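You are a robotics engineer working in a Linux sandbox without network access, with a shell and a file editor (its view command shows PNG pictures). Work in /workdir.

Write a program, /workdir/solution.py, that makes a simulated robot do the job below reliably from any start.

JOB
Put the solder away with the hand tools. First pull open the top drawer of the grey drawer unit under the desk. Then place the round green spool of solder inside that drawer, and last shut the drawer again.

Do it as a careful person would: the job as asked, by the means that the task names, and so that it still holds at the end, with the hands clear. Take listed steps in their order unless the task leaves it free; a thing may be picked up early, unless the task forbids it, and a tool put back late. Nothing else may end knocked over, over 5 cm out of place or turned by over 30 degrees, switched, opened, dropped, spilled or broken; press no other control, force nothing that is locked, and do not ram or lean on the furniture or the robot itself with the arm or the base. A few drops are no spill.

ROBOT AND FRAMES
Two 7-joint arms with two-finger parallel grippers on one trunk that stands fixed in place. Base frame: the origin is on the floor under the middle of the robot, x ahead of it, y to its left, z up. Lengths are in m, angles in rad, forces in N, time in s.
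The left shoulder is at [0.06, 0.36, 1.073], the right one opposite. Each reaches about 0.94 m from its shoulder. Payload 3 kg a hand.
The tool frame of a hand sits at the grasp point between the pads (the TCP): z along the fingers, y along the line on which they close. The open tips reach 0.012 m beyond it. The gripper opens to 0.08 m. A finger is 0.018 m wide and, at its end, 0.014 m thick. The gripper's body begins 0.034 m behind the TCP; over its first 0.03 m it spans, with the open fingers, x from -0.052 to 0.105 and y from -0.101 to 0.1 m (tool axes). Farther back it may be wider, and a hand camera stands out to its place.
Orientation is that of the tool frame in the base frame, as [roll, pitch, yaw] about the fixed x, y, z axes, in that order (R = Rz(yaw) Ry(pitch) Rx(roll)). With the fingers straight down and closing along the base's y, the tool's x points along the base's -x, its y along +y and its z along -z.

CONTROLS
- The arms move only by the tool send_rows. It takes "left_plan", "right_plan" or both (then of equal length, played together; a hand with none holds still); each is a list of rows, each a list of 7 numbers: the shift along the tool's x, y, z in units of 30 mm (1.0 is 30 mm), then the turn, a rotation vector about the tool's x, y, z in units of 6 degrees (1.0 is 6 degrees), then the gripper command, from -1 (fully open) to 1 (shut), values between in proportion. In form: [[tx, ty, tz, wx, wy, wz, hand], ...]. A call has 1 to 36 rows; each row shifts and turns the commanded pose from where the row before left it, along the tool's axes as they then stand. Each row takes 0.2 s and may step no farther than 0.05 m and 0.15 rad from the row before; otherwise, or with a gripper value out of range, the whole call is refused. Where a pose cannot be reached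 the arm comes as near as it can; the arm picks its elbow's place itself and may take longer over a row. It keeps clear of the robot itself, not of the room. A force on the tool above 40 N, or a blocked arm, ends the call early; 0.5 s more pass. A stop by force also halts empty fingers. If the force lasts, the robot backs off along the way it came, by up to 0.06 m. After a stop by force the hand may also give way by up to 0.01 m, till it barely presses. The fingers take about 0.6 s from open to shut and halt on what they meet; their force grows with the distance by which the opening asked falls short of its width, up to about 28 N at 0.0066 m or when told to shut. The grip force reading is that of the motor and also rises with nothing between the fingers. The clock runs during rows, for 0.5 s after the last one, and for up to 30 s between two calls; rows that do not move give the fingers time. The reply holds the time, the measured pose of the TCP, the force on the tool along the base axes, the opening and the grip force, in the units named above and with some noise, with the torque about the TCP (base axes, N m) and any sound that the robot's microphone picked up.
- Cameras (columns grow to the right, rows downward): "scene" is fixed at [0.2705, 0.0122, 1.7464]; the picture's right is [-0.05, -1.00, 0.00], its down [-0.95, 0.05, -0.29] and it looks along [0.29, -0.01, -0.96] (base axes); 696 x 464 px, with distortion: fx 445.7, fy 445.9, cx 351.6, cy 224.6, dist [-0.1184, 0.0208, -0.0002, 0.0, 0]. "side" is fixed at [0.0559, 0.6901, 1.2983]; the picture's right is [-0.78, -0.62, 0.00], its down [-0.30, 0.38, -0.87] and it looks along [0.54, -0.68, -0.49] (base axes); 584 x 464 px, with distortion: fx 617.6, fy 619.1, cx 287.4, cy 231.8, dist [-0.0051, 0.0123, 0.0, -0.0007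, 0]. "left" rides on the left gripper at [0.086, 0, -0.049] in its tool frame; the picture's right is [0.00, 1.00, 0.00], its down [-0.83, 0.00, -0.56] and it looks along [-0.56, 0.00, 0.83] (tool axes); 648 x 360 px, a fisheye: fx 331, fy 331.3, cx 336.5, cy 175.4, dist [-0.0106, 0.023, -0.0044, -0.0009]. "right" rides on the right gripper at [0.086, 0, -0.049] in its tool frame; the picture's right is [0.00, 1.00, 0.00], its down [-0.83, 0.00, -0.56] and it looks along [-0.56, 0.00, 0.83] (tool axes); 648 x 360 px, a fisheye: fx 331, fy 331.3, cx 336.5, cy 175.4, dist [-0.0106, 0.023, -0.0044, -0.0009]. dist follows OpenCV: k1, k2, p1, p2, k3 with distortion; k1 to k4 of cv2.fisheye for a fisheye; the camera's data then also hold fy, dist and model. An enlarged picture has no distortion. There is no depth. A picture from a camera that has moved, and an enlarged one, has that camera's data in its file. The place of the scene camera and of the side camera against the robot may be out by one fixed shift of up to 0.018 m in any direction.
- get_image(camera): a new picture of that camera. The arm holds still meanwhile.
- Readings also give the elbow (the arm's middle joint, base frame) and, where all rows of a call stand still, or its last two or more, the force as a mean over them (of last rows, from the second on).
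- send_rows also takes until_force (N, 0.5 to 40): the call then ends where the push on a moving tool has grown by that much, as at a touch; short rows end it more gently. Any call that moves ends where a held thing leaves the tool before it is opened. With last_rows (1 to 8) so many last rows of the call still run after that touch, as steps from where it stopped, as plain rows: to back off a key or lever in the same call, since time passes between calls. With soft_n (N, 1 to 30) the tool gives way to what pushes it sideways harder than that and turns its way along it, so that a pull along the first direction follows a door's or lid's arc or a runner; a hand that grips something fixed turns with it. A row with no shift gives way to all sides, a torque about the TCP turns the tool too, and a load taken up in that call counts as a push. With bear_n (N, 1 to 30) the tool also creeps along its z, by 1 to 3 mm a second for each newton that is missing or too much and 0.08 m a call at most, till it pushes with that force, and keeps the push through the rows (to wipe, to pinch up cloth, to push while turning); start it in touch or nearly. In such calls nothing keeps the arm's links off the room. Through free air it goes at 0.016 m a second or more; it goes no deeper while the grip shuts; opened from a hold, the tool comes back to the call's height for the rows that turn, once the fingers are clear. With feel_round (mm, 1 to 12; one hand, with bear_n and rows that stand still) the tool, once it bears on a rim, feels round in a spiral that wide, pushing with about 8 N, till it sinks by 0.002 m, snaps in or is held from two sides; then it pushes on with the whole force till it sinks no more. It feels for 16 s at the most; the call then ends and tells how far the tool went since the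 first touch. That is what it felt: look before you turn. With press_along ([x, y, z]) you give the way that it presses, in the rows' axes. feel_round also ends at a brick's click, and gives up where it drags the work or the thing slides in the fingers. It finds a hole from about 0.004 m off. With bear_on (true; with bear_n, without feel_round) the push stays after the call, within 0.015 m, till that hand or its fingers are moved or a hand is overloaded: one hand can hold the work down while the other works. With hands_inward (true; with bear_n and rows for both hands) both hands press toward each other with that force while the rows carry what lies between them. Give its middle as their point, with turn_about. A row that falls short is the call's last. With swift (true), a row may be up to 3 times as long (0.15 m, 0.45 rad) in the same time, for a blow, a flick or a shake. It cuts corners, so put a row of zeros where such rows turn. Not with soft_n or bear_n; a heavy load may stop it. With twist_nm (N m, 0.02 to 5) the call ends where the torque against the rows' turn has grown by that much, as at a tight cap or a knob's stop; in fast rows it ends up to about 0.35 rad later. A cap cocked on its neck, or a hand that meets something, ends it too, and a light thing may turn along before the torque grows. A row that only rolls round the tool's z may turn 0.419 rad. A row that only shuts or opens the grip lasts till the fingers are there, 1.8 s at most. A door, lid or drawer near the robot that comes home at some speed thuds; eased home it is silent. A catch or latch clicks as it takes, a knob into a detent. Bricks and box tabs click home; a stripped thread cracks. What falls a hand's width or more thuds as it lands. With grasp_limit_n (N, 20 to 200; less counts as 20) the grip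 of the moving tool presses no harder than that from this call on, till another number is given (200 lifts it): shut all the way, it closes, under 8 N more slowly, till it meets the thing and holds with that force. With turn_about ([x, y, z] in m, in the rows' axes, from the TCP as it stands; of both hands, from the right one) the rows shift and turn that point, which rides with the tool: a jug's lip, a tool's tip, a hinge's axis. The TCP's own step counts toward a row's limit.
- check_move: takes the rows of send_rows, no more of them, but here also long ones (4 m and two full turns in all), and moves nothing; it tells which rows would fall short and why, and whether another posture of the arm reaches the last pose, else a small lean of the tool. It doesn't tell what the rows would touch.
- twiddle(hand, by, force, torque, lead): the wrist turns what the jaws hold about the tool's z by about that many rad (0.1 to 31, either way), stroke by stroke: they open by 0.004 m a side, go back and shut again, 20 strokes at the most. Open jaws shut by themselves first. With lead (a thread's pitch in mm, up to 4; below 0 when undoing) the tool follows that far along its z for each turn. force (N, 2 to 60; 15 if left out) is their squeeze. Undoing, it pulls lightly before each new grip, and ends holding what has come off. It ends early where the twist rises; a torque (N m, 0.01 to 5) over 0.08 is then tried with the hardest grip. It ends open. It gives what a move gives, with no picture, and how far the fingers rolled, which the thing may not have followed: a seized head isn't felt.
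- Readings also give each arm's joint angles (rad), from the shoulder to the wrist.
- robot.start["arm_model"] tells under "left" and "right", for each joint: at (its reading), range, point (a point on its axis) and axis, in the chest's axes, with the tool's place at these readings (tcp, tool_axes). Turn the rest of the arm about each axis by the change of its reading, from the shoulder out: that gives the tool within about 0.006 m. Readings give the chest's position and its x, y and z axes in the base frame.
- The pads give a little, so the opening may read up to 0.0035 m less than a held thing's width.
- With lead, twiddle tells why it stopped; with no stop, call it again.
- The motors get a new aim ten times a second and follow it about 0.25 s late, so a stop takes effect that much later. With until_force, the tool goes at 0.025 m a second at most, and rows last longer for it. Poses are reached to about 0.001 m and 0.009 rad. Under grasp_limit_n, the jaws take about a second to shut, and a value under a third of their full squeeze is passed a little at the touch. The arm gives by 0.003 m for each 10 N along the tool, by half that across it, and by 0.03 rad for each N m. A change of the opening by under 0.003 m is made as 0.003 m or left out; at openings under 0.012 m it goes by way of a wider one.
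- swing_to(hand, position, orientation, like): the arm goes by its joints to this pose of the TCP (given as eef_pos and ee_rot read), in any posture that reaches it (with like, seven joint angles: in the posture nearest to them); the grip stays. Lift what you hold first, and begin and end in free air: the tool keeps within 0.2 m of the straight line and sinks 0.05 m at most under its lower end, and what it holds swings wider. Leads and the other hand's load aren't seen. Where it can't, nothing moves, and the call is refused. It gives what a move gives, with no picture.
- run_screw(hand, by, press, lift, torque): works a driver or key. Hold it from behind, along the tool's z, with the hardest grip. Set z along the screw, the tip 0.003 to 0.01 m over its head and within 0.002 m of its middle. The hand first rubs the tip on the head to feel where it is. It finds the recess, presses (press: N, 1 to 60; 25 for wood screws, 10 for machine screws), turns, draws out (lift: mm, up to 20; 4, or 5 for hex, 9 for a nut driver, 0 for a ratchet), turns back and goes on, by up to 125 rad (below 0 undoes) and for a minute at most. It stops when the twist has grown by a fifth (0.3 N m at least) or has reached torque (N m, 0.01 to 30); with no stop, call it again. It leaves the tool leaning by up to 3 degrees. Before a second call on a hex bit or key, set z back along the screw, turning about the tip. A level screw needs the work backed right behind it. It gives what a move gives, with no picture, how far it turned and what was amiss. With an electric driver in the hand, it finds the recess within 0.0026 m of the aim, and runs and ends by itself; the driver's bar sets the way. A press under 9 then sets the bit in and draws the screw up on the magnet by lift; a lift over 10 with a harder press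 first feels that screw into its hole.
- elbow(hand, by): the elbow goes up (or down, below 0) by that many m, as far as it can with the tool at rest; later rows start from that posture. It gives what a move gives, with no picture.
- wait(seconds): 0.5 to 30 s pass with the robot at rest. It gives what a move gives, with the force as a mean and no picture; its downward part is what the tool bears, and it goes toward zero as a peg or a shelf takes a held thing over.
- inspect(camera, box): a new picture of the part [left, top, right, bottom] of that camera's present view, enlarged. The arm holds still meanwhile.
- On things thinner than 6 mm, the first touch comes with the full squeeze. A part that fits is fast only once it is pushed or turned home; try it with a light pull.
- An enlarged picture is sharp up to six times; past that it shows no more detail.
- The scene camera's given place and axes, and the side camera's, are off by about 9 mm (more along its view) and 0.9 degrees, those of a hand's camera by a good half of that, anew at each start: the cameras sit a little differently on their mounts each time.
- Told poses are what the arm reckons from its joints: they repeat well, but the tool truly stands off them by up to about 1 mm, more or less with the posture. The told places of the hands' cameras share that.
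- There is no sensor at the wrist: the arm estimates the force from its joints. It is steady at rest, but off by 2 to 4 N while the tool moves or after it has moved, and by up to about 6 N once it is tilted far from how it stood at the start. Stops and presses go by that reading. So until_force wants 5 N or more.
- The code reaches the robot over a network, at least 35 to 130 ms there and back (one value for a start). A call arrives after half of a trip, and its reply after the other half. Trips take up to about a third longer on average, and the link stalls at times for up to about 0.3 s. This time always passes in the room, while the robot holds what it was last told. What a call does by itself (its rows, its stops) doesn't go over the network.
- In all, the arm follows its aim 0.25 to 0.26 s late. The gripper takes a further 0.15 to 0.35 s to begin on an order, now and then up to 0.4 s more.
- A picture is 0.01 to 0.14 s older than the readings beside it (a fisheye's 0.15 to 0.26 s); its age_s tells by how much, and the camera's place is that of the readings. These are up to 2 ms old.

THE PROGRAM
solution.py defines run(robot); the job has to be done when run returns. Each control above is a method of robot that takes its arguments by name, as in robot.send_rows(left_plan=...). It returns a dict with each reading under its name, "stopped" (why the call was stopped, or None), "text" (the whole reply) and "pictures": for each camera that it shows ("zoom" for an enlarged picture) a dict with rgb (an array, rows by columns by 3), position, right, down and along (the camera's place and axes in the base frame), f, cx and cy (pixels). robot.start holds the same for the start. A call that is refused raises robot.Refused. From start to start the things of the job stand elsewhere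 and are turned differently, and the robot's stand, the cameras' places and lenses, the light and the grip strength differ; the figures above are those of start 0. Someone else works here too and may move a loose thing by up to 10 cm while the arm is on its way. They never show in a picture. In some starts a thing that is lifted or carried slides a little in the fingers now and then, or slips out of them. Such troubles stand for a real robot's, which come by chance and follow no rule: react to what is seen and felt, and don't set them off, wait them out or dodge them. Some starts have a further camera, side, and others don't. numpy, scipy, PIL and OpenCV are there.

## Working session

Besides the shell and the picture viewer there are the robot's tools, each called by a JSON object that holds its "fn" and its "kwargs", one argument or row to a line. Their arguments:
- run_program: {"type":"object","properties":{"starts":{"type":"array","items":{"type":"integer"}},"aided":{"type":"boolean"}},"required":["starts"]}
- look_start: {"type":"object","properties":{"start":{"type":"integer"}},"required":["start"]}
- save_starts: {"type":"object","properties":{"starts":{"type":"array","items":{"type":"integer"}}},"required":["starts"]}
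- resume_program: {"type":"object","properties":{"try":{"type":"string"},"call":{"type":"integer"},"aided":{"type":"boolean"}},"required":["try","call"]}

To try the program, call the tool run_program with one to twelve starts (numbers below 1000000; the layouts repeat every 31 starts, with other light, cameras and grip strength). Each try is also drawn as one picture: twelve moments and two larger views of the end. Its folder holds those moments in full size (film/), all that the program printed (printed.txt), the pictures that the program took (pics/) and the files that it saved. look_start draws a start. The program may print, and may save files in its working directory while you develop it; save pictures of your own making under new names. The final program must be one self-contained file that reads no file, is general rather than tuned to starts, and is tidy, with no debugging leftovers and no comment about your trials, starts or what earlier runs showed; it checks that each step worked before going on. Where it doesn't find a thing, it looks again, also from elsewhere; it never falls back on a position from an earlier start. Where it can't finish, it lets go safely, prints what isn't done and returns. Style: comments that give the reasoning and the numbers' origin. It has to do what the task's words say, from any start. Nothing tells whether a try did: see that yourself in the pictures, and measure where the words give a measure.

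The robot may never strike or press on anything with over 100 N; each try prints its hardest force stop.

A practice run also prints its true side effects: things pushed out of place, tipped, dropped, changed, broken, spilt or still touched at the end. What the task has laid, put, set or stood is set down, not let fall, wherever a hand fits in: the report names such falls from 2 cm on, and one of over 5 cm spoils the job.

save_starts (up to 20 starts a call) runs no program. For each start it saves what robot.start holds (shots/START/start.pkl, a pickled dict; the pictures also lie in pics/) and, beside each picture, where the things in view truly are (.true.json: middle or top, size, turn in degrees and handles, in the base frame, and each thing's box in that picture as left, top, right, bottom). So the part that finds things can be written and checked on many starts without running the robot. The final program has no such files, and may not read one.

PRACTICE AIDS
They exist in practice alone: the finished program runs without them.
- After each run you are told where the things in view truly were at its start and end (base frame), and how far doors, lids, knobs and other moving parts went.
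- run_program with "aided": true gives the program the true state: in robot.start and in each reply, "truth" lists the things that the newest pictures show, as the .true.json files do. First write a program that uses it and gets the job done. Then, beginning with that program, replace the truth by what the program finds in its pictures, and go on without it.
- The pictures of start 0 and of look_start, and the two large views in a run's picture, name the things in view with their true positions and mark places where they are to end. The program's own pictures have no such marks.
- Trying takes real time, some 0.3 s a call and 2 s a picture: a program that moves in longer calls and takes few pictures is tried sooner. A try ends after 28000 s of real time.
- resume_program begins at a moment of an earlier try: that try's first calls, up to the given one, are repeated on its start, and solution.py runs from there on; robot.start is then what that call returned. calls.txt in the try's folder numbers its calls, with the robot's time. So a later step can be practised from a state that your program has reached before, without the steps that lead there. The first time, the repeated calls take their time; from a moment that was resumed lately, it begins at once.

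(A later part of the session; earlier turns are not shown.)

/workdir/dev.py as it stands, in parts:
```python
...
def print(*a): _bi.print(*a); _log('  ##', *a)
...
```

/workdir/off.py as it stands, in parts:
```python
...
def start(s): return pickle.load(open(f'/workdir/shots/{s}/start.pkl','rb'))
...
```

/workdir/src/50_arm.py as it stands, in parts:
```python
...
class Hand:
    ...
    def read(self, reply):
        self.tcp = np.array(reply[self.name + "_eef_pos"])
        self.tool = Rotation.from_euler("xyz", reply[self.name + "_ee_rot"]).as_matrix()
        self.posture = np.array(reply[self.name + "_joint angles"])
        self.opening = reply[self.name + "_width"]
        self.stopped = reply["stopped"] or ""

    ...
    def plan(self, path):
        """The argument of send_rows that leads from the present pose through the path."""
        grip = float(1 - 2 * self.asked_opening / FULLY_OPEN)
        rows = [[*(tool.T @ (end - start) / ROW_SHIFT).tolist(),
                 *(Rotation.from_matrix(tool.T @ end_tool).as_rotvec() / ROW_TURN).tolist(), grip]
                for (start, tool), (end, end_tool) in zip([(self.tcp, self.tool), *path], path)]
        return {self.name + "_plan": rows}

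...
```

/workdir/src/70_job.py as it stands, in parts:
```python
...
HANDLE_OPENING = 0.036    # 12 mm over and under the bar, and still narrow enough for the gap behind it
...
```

{"fn": "run_program", "kwargs": {
  "starts": [612,613,614,615,616,617,618,619,620,621,622,623]
}}

```text
start 612: the program ran to its end; ended at 161 s after 69 calls; force stops 0; side effects: none; picture: runs/035_start612/film.png
truly, at the start (base frame, m): top drawer unit drawer middle [0.905, -0.08, 0.523], slid to 0.0 (shut 0.0, open 0.415); solder spool middle [0.796, -0.247, 0.763], turned 57.0 degrees
truly, at the end (base frame, m): top drawer unit drawer middle [0.905, -0.08, 0.523], slid to -0.0 (shut 0.0, open 0.415); solder spool middle [0.921, -0.129, 0.495], turned 38.0 degrees
truly, parts that move: top drawer unit drawer slides from 0 (shut) to 415 (open) mm: 0 at the start, 0 to 372 on the way, -0 at the end; second drawer unit drawer slides from 0 (shut) to 415 (open) mm: 0 at the start, 0 to 0 on the way, 0 at the end; third drawer unit drawer slides from 0 (shut) to 415 (open) mm: 0 at the start, 0 to 0 on the way, 0 at the end
Done: the spool is in the top drawer, and the drawer is shut.

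start 613: the program ran to its end; ended at 194 s after 85 calls; force stops 0; side effects: none; picture: runs/035_start613/film.png
truly, at the start (base frame, m): top drawer unit drawer middle [0.905, 0.02, 0.523], slid to 0.0 (shut 0.0, open 0.415); solder spool middle [0.861, 0.02, 0.763], turned 80.0 degrees
truly, at the end (base frame, m): top drawer unit drawer middle [0.905, 0.02, 0.523], slid to -0.0 (shut 0.0, open 0.415); solder spool middle [0.917, -0.033, 0.495], turned 89.0 degrees
truly, parts that move: top drawer unit drawer slides from 0 (shut) to 415 (open) mm: 0 at the start, 0 to 371.7 on the way, -0 at the end; second drawer unit drawer slides from 0 (shut) to 415 (open) mm: 0 at the start, 0 to 0 on the way, 0 at the end; third drawer unit drawer slides from 0 (shut) to 415 (open) mm: 0 at the start, 0 to 0 on the way, 0 at the end
Done: the spool is in the top drawer, and the drawer is shut.

start 614: the program ran to its end; ended at 191 s after 85 calls; force stops 0; side effects: none; picture: runs/035_start614/film.png
truly, at the start (base frame, m): top drawer unit drawer middle [0.905, -0.08, 0.523], slid to 0.0 (shut 0.0, open 0.415); solder spool middle [0.9, -0.225, 0.763], turned 150.0 degrees; blue pack minus lead middle [1.021, 0.174, 0.761]; blue pack plug middle [1.005, 0.232, 0.754], turned 24.0 degrees; flight pack middle [1.036, 0.085, 0.768], turned 94.0 degrees; blue pack plus lead middle [1.028, 0.176, 0.761]
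truly, at the end (base frame, m): top drawer unit drawer middle [0.905, -0.08, 0.523], slid to -0.0 (shut 0.0, open 0.415); solder spool middle [0.918, -0.134, 0.495], turned 130.0 degrees
truly, parts that move: top drawer unit drawer slides from 0 (shut) to 415 (open) mm: 0 at the start, 0 to 372.4 on the way, -0 at the end; second drawer unit drawer slides from 0 (shut) to 415 (open) mm: 0 at the start, 0 to 0 on the way, 0 at the end; third drawer unit drawer slides from 0 (shut) to 415 (open) mm: 0 at the start, 0 to 0 on the way, 0 at the end; thrust stand throttle turns from 0 (shut) to 180 (open) degrees: 0 at the start, 0 to 0 on the way, 0 at the end
Done: the spool is in the top drawer, and the drawer is shut.

start 615: the program ran to its end; ended at 176 s after 71 calls; force stops 0; side effects: none; picture: runs/035_start615/film.png
truly, at the start (base frame, m): top drawer unit drawer middle [0.855, 0.02, 0.523], slid to 0.0 (shut 0.0, open 0.415); solder spool middle [0.701, -0.16, 0.763], turned 5.0 degrees; blue pack minus lead middle [0.971, 0.274, 0.761]; flight pack middle [0.986, 0.185, 0.768], turned 94.0 degrees; blue pack plug middle [0.955, 0.332, 0.754], turned 24.0 degrees; blue pack plus lead middle [0.978, 0.275, 0.761]
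truly, at the end (base frame, m): top drawer unit drawer middle [0.855, 0.02, 0.523], slid to -0.0 (shut 0.0, open 0.415); solder spool middle [0.869, -0.033, 0.495], turned -23.0 degrees
truly, parts that move: top drawer unit drawer slides from 0 (shut) to 415 (open) mm: 0 at the start, 0 to 371 on the way, -0 at the end; second drawer unit drawer slides from 0 (shut) to 415 (open) mm: 0 at the start, 0 to 0 on the way, 0 at the end; third drawer unit drawer slides from 0 (shut) to 415 (open) mm: 0 at the start, 0 to 0 on the way, 0 at the end
Done: the spool is in the top drawer, and the drawer is shut.

start 616: the program ran to its end; ended at 161 s after 69 calls; force stops 0; side effects: none; picture: runs/035_start616/film.png
truly, at the start (base frame, m): top drawer unit drawer middle [0.905, -0.08, 0.523], slid to 0.0 (shut 0.0, open 0.415); solder spool middle [0.809, -0.328, 0.763], turned -175.0 degrees
truly, at the end (base frame, m): top drawer unit drawer middle [0.905, -0.08, 0.523], slid to -0.0 (shut 0.0, open 0.415); solder spool middle [0.919, -0.132, 0.495], turned 173.0 degrees
truly, parts that move: top drawer unit drawer slides from 0 (shut) to 415 (open) mm: 0 at the start, 0 to 370.7 on the way, -0 at the end; second drawer unit drawer slides from 0 (shut) to 415 (open) mm: 0 at the start, 0 to 0 on the way, 0 at the end; third drawer unit drawer slides from 0 (shut) to 415 (open) mm: 0 at the start, 0 to 0 on the way, 0 at the end
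Done: the spool is in the top drawer, and the drawer is shut.

start 617: the program ran to its end; ended at 165 s after 69 calls; force stops 0; side effects: none; picture: runs/035_start617/film.png
truly, at the start (base frame, m): top drawer unit drawer middle [0.905, -0.08, 0.523], slid to 0.0 (shut 0.0, open 0.415); solder spool middle [0.773, -0.292, 0.763], turned -129.0 degrees
truly, at the end (base frame, m): top drawer unit drawer middle [0.905, -0.08, 0.523], slid to -0.0 (shut 0.0, open 0.415); solder spool middle [0.917, -0.131, 0.495], turned -135.0 degrees
truly, parts that move: top drawer unit drawer slides from 0 (shut) to 415 (open) mm: 0 at the start, 0 to 371.2 on the way, -0 at the end; second drawer unit drawer slides from 0 (shut) to 415 (open) mm: 0 at the start, 0 to 0 on the way, 0 at the end; third drawer unit drawer slides from 0 (shut) to 415 (open) mm: 0 at the start, 0 to 0 on the way, 0 at the end
Done: the spool is in the top drawer, and the drawer is shut.

start 618: the program ran to its end; ended at 162 s after 69 calls; force stops 0; side effects: none; picture: runs/035_start618/film.png
truly, at the start (base frame, m): top drawer unit drawer middle [0.855, -0.08, 0.523], slid to 0.0 (shut 0.0, open 0.415); solder spool middle [0.72, -0.354, 0.763], turned -26.0 degrees
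truly, at the end (base frame, m): top drawer unit drawer middle [0.855, -0.08, 0.523], slid to -0.0 (shut 0.0, open 0.415); solder spool middle [0.868, -0.135, 0.495], turned -37.0 degrees
truly, parts that move: top drawer unit drawer slides from 0 (shut) to 415 (open) mm: 0 at the start, 0 to 371.6 on the way, -0 at the end; second drawer unit drawer slides from 0 (shut) to 415 (open) mm: 0 at the start, 0 to 0 on the way, 0 at the end; third drawer unit drawer slides from 0 (shut) to 415 (open) mm: 0 at the start, 0 to 0 on the way, 0 at the end
Done: the spool is in the top drawer, and the drawer is shut.

start 619: the program ran to its end; ended at 155 s after 69 calls; force stops 0; side effects: none; picture: runs/035_start619/film.png
truly, at the start (base frame, m): top drawer unit drawer middle [0.855, -0.03, 0.523], slid to 0.0 (shut 0.0, open 0.415); solder spool middle [0.7, -0.211, 0.763], turned -95.0 degrees
truly, at the end (base frame, m): top drawer unit drawer middle [0.855, -0.03, 0.523], slid to -0.0 (shut 0.0, open 0.415); solder spool middle [0.867, -0.085, 0.495], turned -119.0 degrees
truly, parts that move: top drawer unit drawer slides from 0 (shut) to 415 (open) mm: 0 at the start, 0 to 370.4 on the way, -0 at the end; second drawer unit drawer slides from 0 (shut) to 415 (open) mm: 0 at the start, 0 to 0 on the way, 0 at the end; third drawer unit drawer slides from 0 (shut) to 415 (open) mm: 0 at the start, 0 to 0 on the way, 0 at the end
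Done: the spool is in the top drawer, and the drawer is shut.

start 620: the program ran to its end; ended at 218 s after 89 calls; force stops 0; side effects: none; picture: runs/035_start620/film.png
truly, at the start (base frame, m): top drawer unit drawer middle [0.905, -0.03, 0.523], slid to 0.0 (shut 0.0, open 0.415); solder spool middle [0.822, 0.005, 0.763], turned -99.0 degrees; green pack plug middle [0.986, -0.227, 0.754], turned 132.0 degrees
truly, at the end (base frame, m): top drawer unit drawer middle [0.905, -0.03, 0.523], slid to -0.0 (shut 0.0, open 0.415); solder spool middle [0.917, -0.083, 0.495], turned -78.0 degrees
truly, parts that move: top drawer unit drawer slides from 0 (shut) to 415 (open) mm: 0 at the start, 0 to 374.1 on the way, -0 at the end; second drawer unit drawer slides from 0 (shut) to 415 (open) mm: 0 at the start, 0 to 0 on the way, 0 at the end; third drawer unit drawer slides from 0 (shut) to 415 (open) mm: 0 at the start, 0 to 0 on the way, 0 at the end
Done: the spool is in the top drawer, and the drawer is shut.

start 621: the program ran to its end; ended at 154 s after 69 calls; force stops 0; side effects: none; picture: runs/035_start621/film.png
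truly, at the start (base frame, m): top drawer unit drawer middle [0.905, -0.03, 0.523], slid to 0.0 (shut 0.0, open 0.415); solder spool middle [0.753, -0.069, 0.763], turned -121.0 degrees
truly, at the end (base frame, m): top drawer unit drawer middle [0.905, -0.03, 0.523], slid to -0.0 (shut 0.0, open 0.415); solder spool middle [0.917, -0.085, 0.495], turned -146.0 degrees
truly, parts that move: top drawer unit drawer slides from 0 (shut) to 415 (open) mm: 0 at the start, 0 to 370.1 on the way, -0 at the end; second drawer unit drawer slides from 0 (shut) to 415 (open) mm: 0 at the start, 0 to 0 on the way, 0 at the end; third drawer unit drawer slides from 0 (shut) to 415 (open) mm: 0 at the start, 0 to 0 on the way, 0 at the end
Done: the spool is in the top drawer, and the drawer is shut.

start 622: the program ran to its end; ended at 171 s after 71 calls; force stops 0; side effects: none; picture: runs/035_start622/film.png
truly, at the start (base frame, m): top drawer unit drawer middle [0.905, 0.02, 0.523], slid to 0.0 (shut 0.0, open 0.415); solder spool middle [0.819, -0.216, 0.763], turned -146.0 degrees; blue pack plug middle [1.005, 0.332, 0.754], turned 24.0 degrees
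truly, at the end (base frame, m): top drawer unit drawer middle [0.905, 0.02, 0.523], slid to -0.0 (shut 0.0, open 0.415); solder spool middle [0.914, -0.031, 0.495], turned -167.0 degrees
truly, parts that move: top drawer unit drawer slides from 0 (shut) to 415 (open) mm: 0 at the start, 0 to 371.9 on the way, -0 at the end; second drawer unit drawer slides from 0 (shut) to 415 (open) mm: 0 at the start, 0 to 0 on the way, 0 at the end; third drawer unit drawer slides from 0 (shut) to 415 (open) mm: 0 at the start, 0 to 0 on the way, 0 at the end
Done: the spool is in the top drawer, and the drawer is shut.

start 623: the program ran to its end; ended at 200 s after 85 calls; force stops 0; side effects: none; picture: runs/035_start623/film.png
truly, at the start (base frame, m): top drawer unit drawer middle [0.855, 0.02, 0.523], slid to 0.0 (shut 0.0, open 0.415); solder spool middle [0.813, 0.038, 0.763], turned -161.0 degrees; green pack plug middle [0.936, -0.177, 0.754], turned 132.0 degrees; green pack plus lead middle [0.965, -0.128, 0.761]; green pack minus lead middle [0.972, -0.13, 0.761]
truly, at the end (base frame, m): top drawer unit drawer middle [0.855, 0.02, 0.523], slid to -0.0 (shut 0.0, open 0.415); solder spool middle [0.863, -0.025, 0.495], turned -139.0 degrees
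truly, parts that move: top drawer unit drawer slides from 0 (shut) to 415 (open) mm: 0 at the start, 0 to 370.2 on the way, -0 at the end; second drawer unit drawer slides from 0 (shut) to 415 (open) mm: 0 at the start, 0 to 0 on the way, 0 at the end; third drawer unit drawer slides from 0 (shut) to 415 (open) mm: 0 at the start, 0 to 0 on the way, 0 at the end
Done: the spool is in the top drawer, and the drawer is shut.
```

View /workdir/runs/034_start606/film.png

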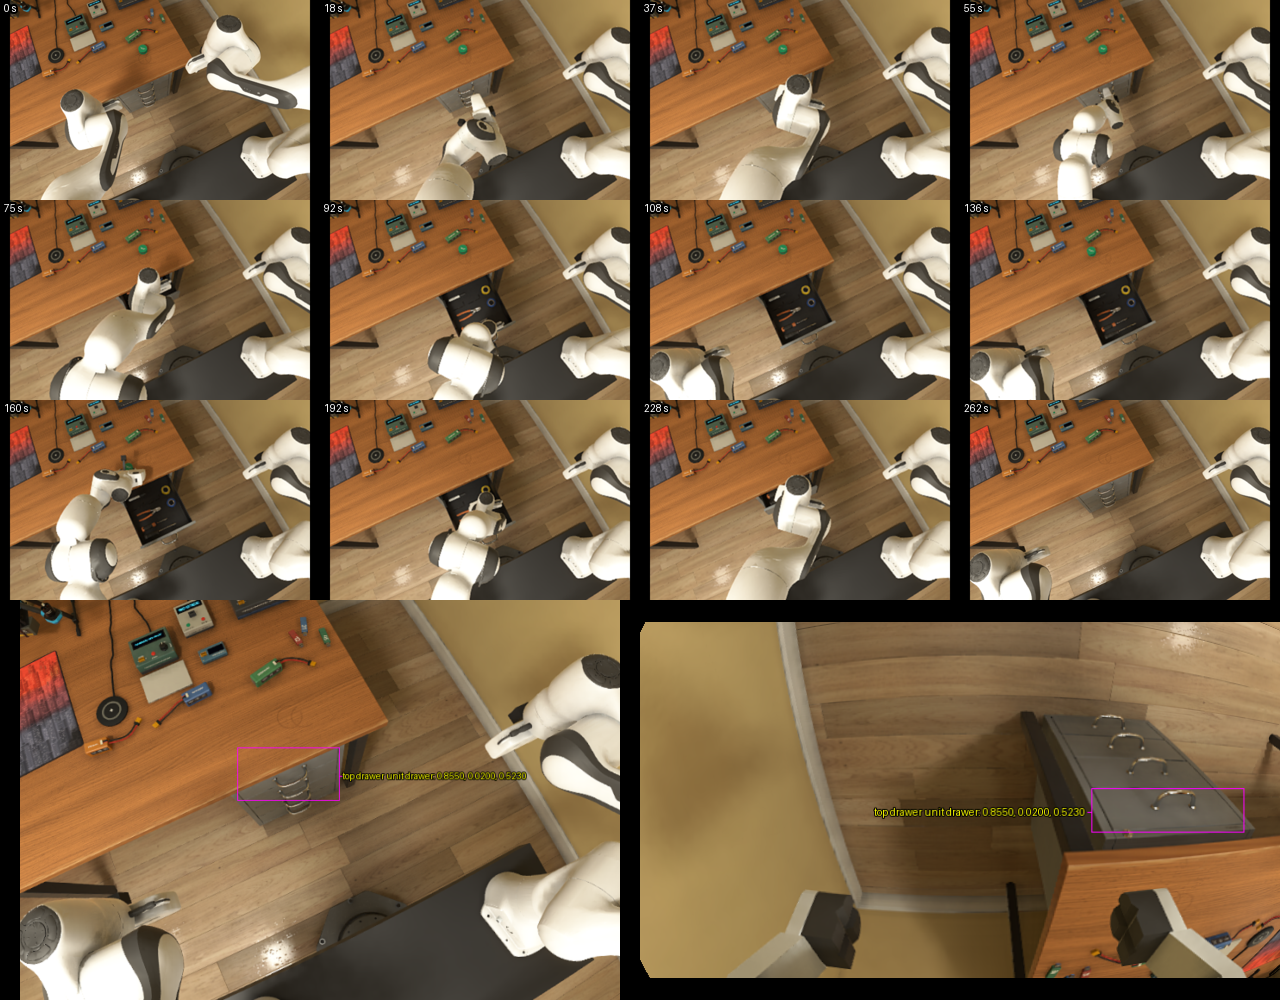

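```bash
cd /workdir && grep -c ' wait' runs/03[45]_*/calls.txt | grep -v ':0' ; echo; cut -c1-170 runs/034_start606/calls.txt | head -45; echo ...; cut -c1-170 runs/034_start607/calls.txt | tail -16
```

```text
1 4.6 s send_rows
2 7.4 s send_rows
3 7.5 s get_image
4 12.5 s send_rows
5 14.2 s send_rows
6 17.7 s swing_to
7 17.7 s check_move
8 20.7 s send_rows
9 22.5 s send_rows
10 23.9 s send_rows
11 26.4 s send_rows
12 27.8 s send_rows
13 30.6 s send_rows
14 33.5 s send_rows
15 37.0 s swing_to
16 39.5 s send_rows
17 41.3 s send_rows
18 41.4 s get_image
19 44.1 s send_rows
20 46.8 s send_rows
21 50.2 s swing_to
22 50.5 s check_move
23 53.5 s send_rows
24 55.4 s send_rows
25 57.8 s send_rows
26 59.9 s send_rows
27 63.1 s send_rows
28 64.9 s send_rows
29 66.3 s send_rows
30 69.3 s send_rows
31 72.7 s swing_to
32 75.1 s send_rows
33 76.9 s send_rows
34 77.0 s get_image
35 81.0 s send_rows
36 83.8 s send_rows
37 86.5 s send_rows
38 88.5 s send_rows
39 92.3 s send_rows
40 93.0 s send_rows
41 96.3 s send_rows
42 97.8 s send_rows
43 97.9 s get_image
44 101.3 s send_rows
45 101.4 s get_image
...
54 125.4 s send_rows
55 127.2 s send_rows
56 130.3 s swing_to
57 130.3 s check_move
58 133.3 s send_rows
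59 134.7 s send_rows
60 136.7 s send_rows
61 138.8 s send_rows
62 141.4 s send_rows
63 144.2 s send_rows
64 147.1 s send_rows
65 150.2 s swing_to
66 152.6 s send_rows
67 154.5 s send_rows
68 154.6 s get_image
69 158.2 s send_rows
```

```bash
cd /workdir && ls runs/034_start606 runs/034_start606/pics runs/034_start606/film; cat runs/034_start606/printed.txt; cat dev.py
```

```text
runs/034_start606:
calls.txt
film
film.png
pics
printed.txt
solution.py

runs/034_start606/film:
00_0s.png
01_18s.png
02_37s.png
03_55s.png
04_75s.png
05_92s.png
06_108s.png
07_136s.png
08_160s.png
09_192s.png
10_228s.png
11_262s.png

runs/034_start606/pics:
000_left.json
000_left.png
000_right.json
000_right.png
000_scene.json
000_scene.png
000_side.json
000_side.png
004_left.json
004_left.png
024_left.json
024_left.png
046_left.json
046_left.png
059_left.json
059_left.png
061_left.json
061_left.png
066_right.json
066_right.png
068_right.json
068_right.png
071_right.json
071_right.png
073_right.json
073_right.png
078_left.json
078_left.png
080_left.json
080_left.png
095_left.json
095_left.png
097_left.json
097_left.png
099_left.json
099_left.png
102_left.json
102_left.png
114_left.json
114_left.png
124_left.json
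124_left.png
142_left.json
142_left.png
Done: the spool is in the top drawer, and the drawer is shut.


# ======== development overlay ========
import pickle as _pk, traceback as _tb, time as _tm
np.set_printoptions(precision=4, suppress=True, linewidth=200)
_REC = []; _LOG = open("dev.log", "w"); _ST = {}
import builtins as _bi
def _log(*a): _bi.print(*a, file=_LOG, flush=True)
def print(*a): _bi.print(*a); _log('  ##', *a)
class _Spy:
    def __init__(s, r): s._r = r; s.start = r.start; s.Refused = r.Refused; s.n = 0; s.last = r.start; _ST['spy'] = s; s.note(r.start)
    def note(s, rep):
        for t in rep.get('truth') or []: _ST[t['name']] = t
    def __getattr__(s, name):
        f = getattr(s._r, name)
        def call(**kw):
            s.n += 1
            who = '>'.join(fr.name for fr in _tb.extract_stack()[:-1] if fr.name not in ('run', '_run', 'follow', 'go', '<module>') and 'solution' in fr.filename)
            try: rep = f(**kw)
            except Exception as e: _log(s.n, who, name, 'REFUSED', e); raise
            s.note(rep)
            h = kw.get('hand') or ('left' if 'left_plan' in kw else 'right')
            if name in ('send_rows', 'swing_to', 'wait'):
                s.last = rep
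                extra = [l for l in rep['text'].split('\n') if not l.startswith(('left_', 'right_', 'chest', 'time', 'left joints', 'right joints'))]
                _log(s.n, rep['time'], who, h[0], rep[h + '_eef_pos'], 'F', rep[h + '_force'], 'w', rep[h + '_width'], 'q', np.round(rep[h + '_joint angles'], 2).tolist(), (rep['stopped'] or '')[:110], [e[:200] for e in extra if not e.startswith(('stopped','stops so'))] or '')
            elif name == 'check_move': _log(s.n, who, rep['text'])
            else:
                c = kw['camera']; l = s.last
                _REC.append(dict(n=s.n, who=who, cam=c, kind=name, pic=list(rep['pictures'].values())[0], truth=rep.get('truth'),
                                 pose={k: l[c + k] for k in ('_eef_pos', '_ee_rot', '_width')} if c in ('left', 'right') else None))
                _log(s.n, who, name, c, [(t['name'][:6], t.get('now', t.get('centre'))) for t in rep.get('truth') or [] if t['name'] in ('solder spool', 'top drawer unit drawer')])
            return rep
        return call
_run = run
def run(robot):
    spy = _Spy(robot)
    try: _run(spy)
    finally: _pk.dump(dict(start=robot.start, rec=_REC), open('rec.pkl', 'wb'))

def _wrap(name):
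    f = globals()[name]
    def g(*a, **k):
        r = f(*a, **k)
        _log('  ##', name, (r[0].name, r[1]) if name == 'plan_set_down' and r else r)
        return r
    globals()[name] = g
for _n in ('measure_pull', 'measure_ajar', 'find_spool', 'plan_set_down', 'plan_stopover'): _wrap(_n)
_g = Job.green_in_drawer
def _g2(s):
    r = _g(s); _log('  ## green', r * 1e4); return r
Job.green_in_drawer = _g2
_i = Unfinished.__init__
def _i2(s, *a): _log('  !!', type(s).__name__, *a); _i(s, *a)
Unfinished.__init__ = _i2
```

```bash
cd /workdir && cp solution.py final_v2.py && md5sum final_v2.py && cat > solution.py <<'EOF'
def run(robot):
    print(robot.start["text"])
    import cv2
    for c in ("left",):
        p = robot.get_image(camera=c)["pictures"][c]
EOF
```

```text
493fa6807627215c513f8650fe7025b3  final_v2.py
```

{"fn": "resume_program", "kwargs": {
  "try": "runs/034_start606",
  "call": 10
}}

```text
start 606: the program ran to its end; ended at 24 s after 1 calls; force stops 1, the hardest at 40 N; side effects: none; picture: runs/036_start606/film.png
truly, at the start (base frame, m): top drawer unit drawer middle [0.855, 0.02, 0.523], slid to 0.0 (shut 0.0, open 0.415); solder spool middle [0.852, -0.052, 0.763], turned 44.0 degrees
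truly, at the end (base frame, m): top drawer unit drawer middle [0.855, 0.02, 0.523], slid to -0.0 (shut 0.0, open 0.415); solder spool middle [0.852, -0.052, 0.763], turned 44.0 degrees; second drawer unit drawer middle [0.855, 0.02, 0.374], slid to 0.0 (shut 0.0, open 0.415); third drawer unit drawer middle [0.855, 0.02, 0.225], slid to 0.0 (shut 0.0, open 0.415); flight pack middle [0.96, -0.035, 0.768], turned -76.0 degrees; green pack plug middle [0.936, -0.177, 0.754], turned 132.0 degrees; green pack plus lead middle [0.965, -0.128, 0.761]; green pack minus lead middle [0.972, -0.13, 0.761]; flight pack middle [0.986, 0.185, 0.768], turned 94.0 degrees
truly, parts that move: top drawer unit drawer slides from 0 (shut) to 415 (open) mm: 0 at the start, 0 to 0 on the way, -0 at the end; second drawer unit drawer slides from 0 (shut) to 415 (open) mm: 0 at the start, 0 to 0 on the way, 0 at the end; third drawer unit drawer slides from 0 (shut) to 415 (open) mm: 0 at the start, 0 to 0 on the way, 0 at the end
time: 23.9
left_eef_pos: [0.6473, 0.0215, 0.5453]
left_ee_rot: [2.183, 0.08, 1.456]
left_force: [-1.5, -0.7, 2.1]
left_wrist_torque: [0.01, 0.33, 0.0]
left_width: 0.0359
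left_finger_force: 0.1
left_joint angles: [0.405, 1.389, 0.168, 1.368, -2.62, 0.661, 1.257]
left_elbow: [0.3541, 0.219, 1.05]
right_eef_pos: [0.3995, -0.4316, 1.0202]
right_ee_rot: [3.141, 0.0, 3.142]
right_force: [-0.1, -0.2, -0.3]
right_wrist_torque: [0.16, -0.11, 0.01]
right_width: 0.0801
right_finger_force: 0.1
right_joint angles: [-0.033, -0.579, -0.178, 2.761, -0.119, 0.956, -0.113]
right_elbow: [-0.045, -0.3711, 1.3821]
left joints allow a turn about the tool's z of: [5.76, -1.222]
chest position: [0.0, 0.0001, 1.073]
chest axes: [[1.0, 0.0, 0.0], [0.0, 1.0, 0.0], [0.0, 0.0, 1.0]]
stops so far: 1, the hardest at 40 N
stopped in row 4 (left hand): the force on the tool passed its limit at 40 N (the readings are from after the stop); the commanded pose is now the measured one
```

{"fn": "resume_program", "kwargs": {
  "try": "runs/034_start606",
  "call": 11
}}

```text
start 606: the program ran to its end; ended at 27 s after 1 calls; force stops 1, the hardest at 40 N; side effects: unit drawer4 is still touched; picture: runs/037_start606/film.png
truly, at the start (base frame, m): top drawer unit drawer middle [0.855, 0.02, 0.523], slid to 0.0 (shut 0.0, open 0.415); solder spool middle [0.852, -0.052, 0.763], turned 44.0 degrees
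truly, at the end (base frame, m): top drawer unit drawer middle [0.855, 0.02, 0.523], slid to -0.0 (shut 0.0, open 0.415); solder spool middle [0.852, -0.052, 0.763], turned 44.0 degrees; second drawer unit drawer middle [0.855, 0.02, 0.374], slid to 0.0 (shut 0.0, open 0.415); third drawer unit drawer middle [0.855, 0.02, 0.225], slid to 0.0 (shut 0.0, open 0.415); flight pack middle [0.96, -0.035, 0.768], turned -76.0 degrees; green pack plug middle [0.936, -0.177, 0.754], turned 132.0 degrees; green pack plus lead middle [0.965, -0.128, 0.761]; green pack minus lead middle [0.972, -0.13, 0.761]; flight pack middle [0.986, 0.185, 0.768], turned 94.0 degrees
truly, parts that move: top drawer unit drawer slides from 0 (shut) to 415 (open) mm: 0 at the start, 0 to 0 on the way, -0 at the end; second drawer unit drawer slides from 0 (shut) to 415 (open) mm: 0 at the start, 0 to 0 on the way, 0 at the end; third drawer unit drawer slides from 0 (shut) to 415 (open) mm: 0 at the start, 0 to 0 on the way, 0 at the end
time: 26.4
left_eef_pos: [0.6461, 0.0215, 0.5438]
left_ee_rot: [2.189, 0.08, 1.461]
left_force: [-3.2, 0.2, -1.7]
left_mean force: [-2.14, -0.48, 3.09]
left_wrist_torque: [0.15, 0.22, 0.03]
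left_width: 0.0
left_finger_force: 27.9
left_joint angles: [0.405, 1.391, 0.169, 1.368, -2.613, 0.66, 1.253]
left_elbow: [0.3541, 0.219, 1.0491]
right_eef_pos: [0.3994, -0.4318, 1.0201]
right_ee_rot: [3.141, 0.0, 3.142]
right_force: [-0.2, -0.2, -0.5]
right_mean force: [-0.13, -0.18, -0.28]
right_wrist_torque: [0.11, -0.13, -0.02]
right_width: 0.0801
right_finger_force: 0.0
right_joint angles: [-0.033, -0.579, -0.178, 2.761, -0.119, 0.956, -0.113]
right_elbow: [-0.0451, -0.3712, 1.3821]
left joints allow a turn about the tool's z of: [5.76, -1.222]
chest position: [0.0, 0.0001, 1.073]
chest axes: [[1.0, 0.0, 0.0], [0.0, 1.0, 0.0], [0.0, 0.0, 1.0]]
stops so far: 1, the hardest at 40 N
```

{"fn": "resume_program", "kwargs": {
  "try": "runs/034_start606",
  "call": 25
}}

```text
start 606: the program ran to its end; ended at 58 s after 1 calls; force stops 1, the hardest at 40 N; side effects: none; picture: runs/038_start606/film.png
truly, at the start (base frame, m): top drawer unit drawer middle [0.855, 0.02, 0.523], slid to 0.0 (shut 0.0, open 0.415); solder spool middle [0.852, -0.052, 0.763], turned 44.0 degrees
truly, at the end (base frame, m): top drawer unit drawer middle [0.855, 0.02, 0.523], slid to 0.0 (shut 0.0, open 0.415); solder spool middle [0.852, -0.052, 0.763], turned 44.0 degrees; second drawer unit drawer middle [0.855, 0.02, 0.374], slid to 0.0 (shut 0.0, open 0.415); flight pack middle [0.96, -0.035, 0.768], turned -76.0 degrees; third drawer unit drawer middle [0.855, 0.02, 0.225], slid to 0.0 (shut 0.0, open 0.415); green pack plug middle [0.936, -0.177, 0.754], turned 132.0 degrees; green pack plus lead middle [0.965, -0.128, 0.761]; green pack minus lead middle [0.972, -0.13, 0.761]; flight pack middle [0.986, 0.185, 0.768], turned 94.0 degrees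; blue pack minus lead middle [0.971, 0.274, 0.761]
truly, parts that move: top drawer unit drawer slides from 0 (shut) to 415 (open) mm: 0 at the start, 0 to 0 on the way, 0 at the end; second drawer unit drawer slides from 0 (shut) to 415 (open) mm: 0 at the start, 0 to 0 on the way, 0 at the end; third drawer unit drawer slides from 0 (shut) to 415 (open) mm: 0 at the start, 0 to 0 on the way, 0 at the end
time: 57.8
left_eef_pos: [0.6692, 0.021, 0.5461]
left_ee_rot: [2.175, 0.078, 1.457]
left_force: [-4.0, -0.9, 2.0]
left_wrist_torque: [0.02, 0.2, 0.0]
left_width: 0.0356
left_finger_force: 0.1
left_joint angles: [0.386, 1.431, 0.176, 1.274, -2.611, 0.621, 1.211]
left_elbow: [0.3551, 0.225, 1.036]
right_eef_pos: [0.3995, -0.4316, 1.0202]
right_ee_rot: [3.141, 0.0, 3.142]
right_force: [0.1, -1.2, -0.6]
right_wrist_torque: [0.17, -0.01, -0.01]
right_width: 0.0801
right_finger_force: 0.1
right_joint angles: [-0.033, -0.579, -0.178, 2.761, -0.119, 0.956, -0.113]
right_elbow: [-0.045, -0.3711, 1.3821]
left joints allow a turn about the tool's z of: [5.76, -1.222]
chest position: [0.0, 0.0001, 1.073]
chest axes: [[1.0, 0.0, 0.0], [0.0, 1.0, 0.0], [0.0, 0.0, 1.0]]
stops so far: 1, the hardest at 40 N
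```

{"fn": "resume_program", "kwargs": {
  "try": "runs/034_start607",
  "call": 62
}}

```text
start 607: the program ran to its end; ended at 142 s after 1 calls; force stops 1, the hardest at 40 N; side effects: none; picture: runs/039_start607/film.png
truly, at the start (base frame, m): top drawer unit drawer middle [0.855, -0.03, 0.523], slid to 0.0 (shut 0.0, open 0.415); solder spool middle [0.702, -0.179, 0.763], turned 98.0 degrees
truly, at the end (base frame, m): top drawer unit drawer middle [0.855, -0.03, 0.523], slid to -0.0 (shut 0.0, open 0.415); solder spool middle [0.866, -0.083, 0.495], turned 72.0 degrees; second drawer unit drawer middle [0.855, -0.03, 0.374], slid to 0.0 (shut 0.0, open 0.415); flight pack middle [0.96, -0.085, 0.768], turned -76.0 degrees; third drawer unit drawer middle [0.855, -0.03, 0.225], slid to 0.0 (shut 0.0, open 0.415); green pack plug middle [0.936, -0.227, 0.754], turned 132.0 degrees; green pack plus lead middle [0.965, -0.178, 0.761]; green pack minus lead middle [0.972, -0.18, 0.761]; flight pack middle [0.986, 0.135, 0.768], turned 94.0 degrees
truly, parts that move: top drawer unit drawer slides from 0 (shut) to 415 (open) mm: 0 at the start, 0 to 370.7 on the way, -0 at the end; second drawer unit drawer slides from 0 (shut) to 415 (open) mm: 0 at the start, 0 to 0 on the way, 0 at the end; third drawer unit drawer slides from 0 (shut) to 415 (open) mm: 0 at the start, 0 to 0 on the way, 0 at the end
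time: 141.4
left_eef_pos: [0.3994, 0.4321, 1.0203]
left_ee_rot: [3.142, -0.002, 3.141]
left_force: [-1.1, -0.1, 1.1]
left_wrist_torque: [-0.17, -0.09, 0.1]
left_width: 0.08
left_finger_force: 0.1
left_joint angles: [0.066, -0.59, -0.279, 2.758, -0.188, 0.965, -0.059]
left_elbow: [-0.0483, 0.3902, 1.3801]
right_eef_pos: [0.6541, -0.0313, 0.5558]
right_ee_rot: [-2.182, 0.002, -1.572]
right_force: [0.9, -0.8, 0.2]
right_wrist_torque: [-0.13, 0.18, 0.08]
right_width: 0.0008
right_finger_force: 0.1
right_joint angles: [0.374, 1.37, 0.216, 1.398, -2.429, 0.749, 1.07]
right_elbow: [0.3568, -0.2252, 1.0569]
right joints allow a turn about the tool's z of: [1.396, -5.411]
chest position: [0.0001, -0.0001, 1.0731]
chest axes: [[1.0, 0.0, 0.0], [0.0, 1.0, 0.0], [0.0, 0.0, 1.0]]
heard: click
stops so far: 1, the hardest at 40 N
stopped in row 10 (right hand): the force on the tool passed its limit at 40 N (the readings are from after the stop); the commanded pose is now the measured one
```

```bash
cd /workdir && cp final_v2.py solution.py && cat >> solution.py <<'EOF'


def run(robot):
    np.set_printoptions(precision=4, suppress=True, linewidth=200)
    st = dict(robot.start)
    class H(Hand):
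        def __init__(s, robot, name):
            s.robot, s.name = robot, name
            s.asked_opening = HANDLE_OPENING; s.held = 0.0
            s.read(robot.start)
    h = H(robot, "left")
    print("start", h.tcp, robot.start["left_force"], h.opening)
    goal = np.array([0.6692, 0.021, 0.5461]); t0 = h.tcp.copy(); tool = h.tool.copy()
    for k in range(1, 13):
        r = robot.send_rows(**h.plan([(t0 + (goal - t0) * k / 12, tool)] * 1 + [(t0 + (goal - t0) * k / 12, tool)] * 2))
        h.read(r)
        print(k, h.tcp, r["left_force"], r.get("left_mean force"), r["left_wrist_torque"], r["stopped"], [l for l in r["text"].split("\n") if l.startswith("heard")])
        if k in (4, 6): robot.get_image(camera="left")
EOF
```

```text
(no output)
```

{"fn": "resume_program", "kwargs": {
  "try": "runs/034_start606",
  "call": 9
}}

```text
start 606: the program ran to its end; ended at 37 s after 14 calls; force stops 0; side effects: none; picture: runs/040_start606/film.png
truly, at the start (base frame, m): top drawer unit drawer middle [0.855, 0.02, 0.523], slid to 0.0 (shut 0.0, open 0.415); solder spool middle [0.852, -0.052, 0.763], turned 44.0 degrees
truly, at the end (base frame, m): top drawer unit drawer middle [0.855, 0.02, 0.523], slid to -0.0 (shut 0.0, open 0.415); solder spool middle [0.852, -0.052, 0.763], turned 44.0 degrees; second drawer unit drawer middle [0.855, 0.02, 0.374], slid to 0.0 (shut 0.0, open 0.415); flight pack middle [0.96, -0.035, 0.768], turned -76.0 degrees; third drawer unit drawer middle [0.855, 0.02, 0.225], slid to 0.0 (shut 0.0, open 0.415); green pack plug middle [0.936, -0.177, 0.754], turned 132.0 degrees; green pack plus lead middle [0.965, -0.128, 0.761]; green pack minus lead middle [0.972, -0.13, 0.761]; flight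 pack middle [0.986, 0.185, 0.768], turned 94.0 degrees; blue pack minus lead middle [0.971, 0.274, 0.761]
truly, parts that move: top drawer unit drawer slides from 0 (shut) to 415 (open) mm: 0 at the start, 0 to 0 on the way, -0 at the end; second drawer unit drawer slides from 0 (shut) to 415 (open) mm: 0 at the start, 0 to 0 on the way, 0 at the end; third drawer unit drawer slides from 0 (shut) to 415 (open) mm: 0 at the start, 0 to 0 on the way, 0 at the end
start [0.6395 0.0221 0.5453] [-3.1, -1.3, 1.5] 0.0359
1 [0.6417 0.0209 0.5453] [-0.9, -1.6, 2.2] [-0.93, -1.61, 2.13] [-0.01, 0.3, 0.12] None []
2 [0.645  0.0221 0.5455] [-0.8, -4.0, 1.7] [-0.93, -3.87, 1.76] [0.21, 0.33, 0.29] None []
3 [0.6467 0.0212 0.5453] [0.8, -1.7, 1.5] [0.74, -1.8, 1.39] [0.0, 0.37, 0.09] None []
4 [0.6497 0.0221 0.5453] [-0.3, -1.2, 1.3] [-0.33, -1.34, 1.12] [-0.06, 0.3, 0.04] None []
5 [0.6514 0.0215 0.5455] [-0.2, -1.8, 2.4] [-0.24, -1.55, 2.35] [-0.05, 0.41, 0.09] None []
6 [0.6547 0.0224 0.5461] [-2.7, -2.1, 1.2] [-2.36, -2.22, 0.99] [0.03, 0.01, 0.14] None []
7 [0.6564 0.0213 0.5461] [-1.5, -3.7, 1.8] [-1.51, -3.26, 1.7] [0.16, 0.16, 0.29] None []
8 [0.6591 0.0212 0.5451] [-1.3, -1.3, 1.7] [-1.55, -1.32, 1.43] [0.15, 0.2, 0.06] None []
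9 [0.6628 0.0209 0.5466] [-1.3, -1.5, 1.7] [-1.41, -1.47, 1.71] [0.12, 0.38, -0.05] None []
10 [0.664  0.0214 0.5455] [-2.8, -1.8, 1.1] [-2.65, -1.76, 1.09] [0.09, 0.08, 0.12] None []
11 [0.6668 0.0212 0.5457] [-1.7, -2.2, -0.5] [-1.77, -2.3, -0.33] [0.06, -0.05, 0.11] None []
12 [0.6689 0.0206 0.5469] [-0.7, -1.4, 0.9] [-0.23, -1.57, 1.17] [-0.05, 0.26, 0.06] None []
```

```bash
cd /workdir && cp final_v2.py solution.py && cat src/*.py | cmp - solution.py && echo same; grep -l wait runs/*/calls.txt | tail -8; for s in 034_start608 034_start601 034_start606 035_start620; do echo == $s; awk '{printf "%s:%s:%s ", $1,$2,substr($4,1,3)}' runs/$s/calls.txt; echo; ls runs/$s/pics | grep png | tr '\n' ' '; echo; done
```

```text
same
runs/019_start157/calls.txt
runs/027_start318/calls.txt
runs/028_start318/calls.txt
runs/029_start318/calls.txt
runs/031_start318/calls.txt
runs/032_start465/calls.txt
runs/032_start490/calls.txt
runs/033_start506/calls.txt
== 034_start608
1:4.7:sen 2:7.5:sen 3:7.6:get 4:12.4:sen 5:14.0:sen 6:17.9:swi 7:17.9:che 8:20.9:sen 9:22.7:sen 10:25.1:sen 11:28.0:sen 12:31.1:sen 13:33.7:sen 14:35.1:sen 15:38.0:sen 16:41.9:swi 17:44.5:sen 18:46.3:sen 19:46.4:get 20:50.6:sen 21:53.4:sen 22:56.1:sen 23:58.1:sen 24:61.9:sen 25:62.6:sen 26:65.8:sen 27:67.4:sen 28:67.5:get 29:71.0:sen 30:71.0:get 31:81.3:sen 32:81.3:get 33:83.2:sen 34:83.3:get 35:86.8:sen 36:88.8:sen 37:90.0:sen 38:91.8:sen 39:94.2:sen 40:95.5:sen 41:96.9:sen 42:104.6:sen 43:106.0:sen 44:106.0:get 45:109.5:sen 46:109.6:get 47:112.3:sen 48:112.3:get 49:114.2:sen 50:114.2:get 51:117.8:sen 52:117.8:get 53:121.3:sen 54:121.3:get 55:131.2:sen 56:131.3:get 57:133.1:sen 58:133.2:get 59:136.7:sen 60:138.6:sen 61:139.7:sen 62:141.6:sen 63:144.0:sen 64:145.4:sen 65:146.7:sen 66:154.4:sen 67:155.8:sen 68:155.9:get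 69:159.3:sen 70:159.4:get 71:162.1:sen 72:162.1:get 73:164.0:sen 74:164.0:get 75:167.5:sen 76:169.6:sen 77:170.8:sen 78:177.2:sen 79:183.2:sen 80:184.5:sen 81:185.9:sen 82:189.7:sen 83:190.9:sen 84:190.9:get 85:192.6:sen 86:195.8:sen 87:198.5:sen 88:200.5:sen 89:204.9:sen 90:206.4:sen 91:210.4:sen 92:212.0:sen 93:212.1:get 94:214.4:sen 95:216.4:sen 96:220.3:swi 97:220.3:che 98:223.3:sen 99:224.7:sen 100:226.6:sen 101:228.8:sen 102:232.1:sen 103:234.8:sen 104:237.8:sen 105:241.6:swi 106:244.0:sen 107:245.6:sen 108:245.6:get 109:249.3:sen 
000_left.png 000_right.png 000_scene.png 000_side.png 004_right.png 025_right.png 038_right.png 040_right.png 043_right.png 045_right.png 059_right.png 061_right.png 064_right.png 066_right.png 068_right.png 071_right.png 074_right.png 076_right.png 089_right.png 091_right.png 093_right.png 095_right.png 108_right.png 119_right.png 136_right.png 
== 034_start601
1:5.7:sen 2:8.7:sen 3:8.9:get 4:14.3:sen 5:15.9:sen 6:19.6:swi 7:19.7:che 8:22.7:sen 9:24.6:sen 10:27.0:sen 11:29.6:sen 12:32.9:sen 13:34.7:sen 14:36.2:sen 15:39.2:sen 16:42.9:swi 17:46.2:sen 18:47.7:sen 19:47.8:get 20:52.7:sen 21:56.0:sen 22:58.8:sen 23:60.9:sen 24:64.7:sen 25:65.5:sen 26:69.0:sen 27:71.1:sen 28:71.2:get 29:74.6:sen 30:74.7:get 31:78.1:sen 32:78.2:get 33:80.2:sen 34:80.3:get 35:84.9:sen 36:85.0:get 37:88.4:sen 38:88.6:get 39:99.1:sen 40:99.2:get 41:101.2:sen 42:101.3:get 43:104.9:sen 44:107.0:sen 45:108.3:sen 46:110.0:sen 47:112.6:sen 48:114.0:sen 49:115.5:sen 50:123.7:sen 51:124.7:sen 52:125.9:sen 53:126.1:get 54:129.5:sen 55:129.6:get 56:133.0:sen 57:133.1:get 58:135.0:sen 59:135.1:get 60:138.7:sen 61:140.7:sen 62:141.9:sen 63:149.4:sen 64:155.6:sen 65:157.0:sen 66:158.4:sen 67:162.6:sen 68:163.8:sen 69:163.9:get 70:165.6:sen 71:170.7:sen 72:173.5:sen 73:175.5:sen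 74:180.0:sen 75:180.8:sen 76:185.6:sen 77:190.5:swi 78:193.1:sen 79:195.0:sen 80:195.1:get 81:198.3:sen 82:200.1:sen 83:204.0:swi 84:204.1:che 85:207.1:sen 86:208.6:sen 87:210.6:sen 88:212.8:sen 89:215.8:sen 90:218.6:sen 91:221.7:sen 92:225.6:swi 93:228.6:sen 94:230.2:sen 95:230.3:get 96:233.1:sen 
000_left.png 000_right.png 000_scene.png 000_side.png 004_left.png 026_left.png 039_left.png 041_left.png 044_left.png 046_left.png 049_left.png 051_left.png 054_left.png 056_left.png 070_left.png 072_left.png 075_left.png 077_left.png 090_left.png 104_left.png 122_left.png 
== 034_start606
1:4.6:sen 2:7.4:sen 3:7.5:get 4:12.5:sen 5:14.2:sen 6:17.7:swi 7:17.7:che 8:20.7:sen 9:22.5:sen 10:23.9:sen 11:26.4:sen 12:27.8:sen 13:30.6:sen 14:33.5:sen 15:37.0:swi 16:39.5:sen 17:41.3:sen 18:41.4:get 19:44.1:sen 20:46.8:sen 21:50.2:swi 22:50.5:che 23:53.5:sen 24:55.4:sen 25:57.8:sen 26:59.9:sen 27:63.1:sen 28:64.9:sen 29:66.3:sen 30:69.3:sen 31:72.7:swi 32:75.1:sen 33:76.9:sen 34:77.0:get 35:81.0:sen 36:83.8:sen 37:86.5:sen 38:88.5:sen 39:92.3:sen 40:93.0:sen 41:96.3:sen 42:97.8:sen 43:97.9:get 44:101.3:sen 45:101.4:get 46:107.8:sen 47:115.3:sen 48:115.3:get 49:117.2:sen 50:117.3:get 51:125.2:sen 52:125.3:get 53:128.8:sen 54:128.8:get 55:136.1:sen 56:143.6:sen 57:143.7:get 58:145.7:sen 59:145.7:get 60:149.2:sen 61:151.3:sen 62:152.5:sen 63:154.4:sen 64:156.9:sen 65:158.1:sen 66:159.5:sen 67:162.0:sen 68:165.5:swi 69:168.4:sen 70:169.8:sen 71:169.9:get 72:173.4:sen 73:173.4:get 74:176.3:sen 75:176.3:get 76:178.2:sen 77:178.3:get 78:181.8:sen 79:183.7:sen 80:184.9:sen 81:191.7:sen 82:197.8:sen 83:199.0:sen 84:200.3:sen 85:204.2:sen 86:205.3:sen 87:205.4:get 88:207.0:sen 89:210.2:sen 90:213.0:sen 91:214.9:sen 92:219.3:sen 93:220.2:sen 94:223.5:sen 95:225.2:sen 96:225.3:get 97:227.7:sen 98:229.5:sen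 99:233.0:swi 100:233.0:che 101:236.0:sen 102:237.4:sen 103:239.4:sen 104:241.6:sen 105:244.7:sen 106:247.4:sen 107:250.4:sen 108:253.9:swi 109:256.3:sen 110:257.9:sen 111:257.9:get 112:261.6:sen 
000_left.png 000_right.png 000_scene.png 000_side.png 004_left.png 024_left.png 046_left.png 059_left.png 061_left.png 066_right.png 068_right.png 071_right.png 073_right.png 078_left.png 080_left.png 095_left.png 097_left.png 099_left.png 102_left.png 114_left.png 124_left.png 142_left.png 
== 035_start620
1:4.7:sen 2:7.6:sen 3:7.8:get 4:12.7:sen 5:14.6:sen 6:18.3:swi 7:18.4:che 8:21.4:sen 9:23.3:sen 10:25.7:sen 11:28.0:sen 12:31.2:sen 13:33.1:sen 14:34.5:sen 15:37.6:sen 16:41.3:swi 17:44.0:sen 18:45.6:sen 19:45.8:get 20:50.0:sen 21:52.9:sen 22:55.7:sen 23:57.8:sen 24:61.6:sen 25:62.5:sen 26:65.8:sen 27:67.8:sen 28:68.0:get 29:71.5:sen 30:71.7:get 31:78.1:sen 32:85.7:sen 33:85.8:get 34:87.8:sen 35:87.9:get 36:89.9:sen 37:90.0:get 38:93.5:sen 39:95.7:sen 40:96.9:sen 41:99.2:sen 42:101.8:sen 43:103.2:sen 44:104.7:sen 45:112.4:sen 46:113.9:sen 47:114.0:get 48:117.5:sen 49:117.7:get 50:120.8:sen 51:120.9:get 52:122.9:sen 53:123.0:get 54:126.6:sen 55:128.8:sen 56:130.0:sen 57:137.3:sen 58:143.5:sen 59:144.8:sen 60:146.2:sen 61:150.1:sen 62:151.5:sen 63:151.7:get 64:153.6:sen 65:156.8:sen 66:159.7:sen 67:161.7:sen 68:166.2:sen 69:167.1:sen 70:170.5:sen 71:172.2:sen 72:172.3:get 73:176.3:sen 74:179.8:sen 75:184.0:sen 76:187.7:swi 77:187.9:che 78:191.0:sen 79:192.5:sen 80:194.5:sen 81:196.8:sen 82:200.2:sen 83:203.0:sen 84:206.1:sen 85:209.8:swi 86:212.2:sen 87:214.1:sen 88:214.2:get 89:217.9:sen 
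000_left.png 000_right.png 000_scene.png 000_side.png 004_right.png 026_right.png 039_right.png 041_right.png 046_left.png 048_left.png 050_left.png 064_left.png 066_left.png 069_left.png 071_left.png 084_left.png 096_left.png 116_right.png 
```

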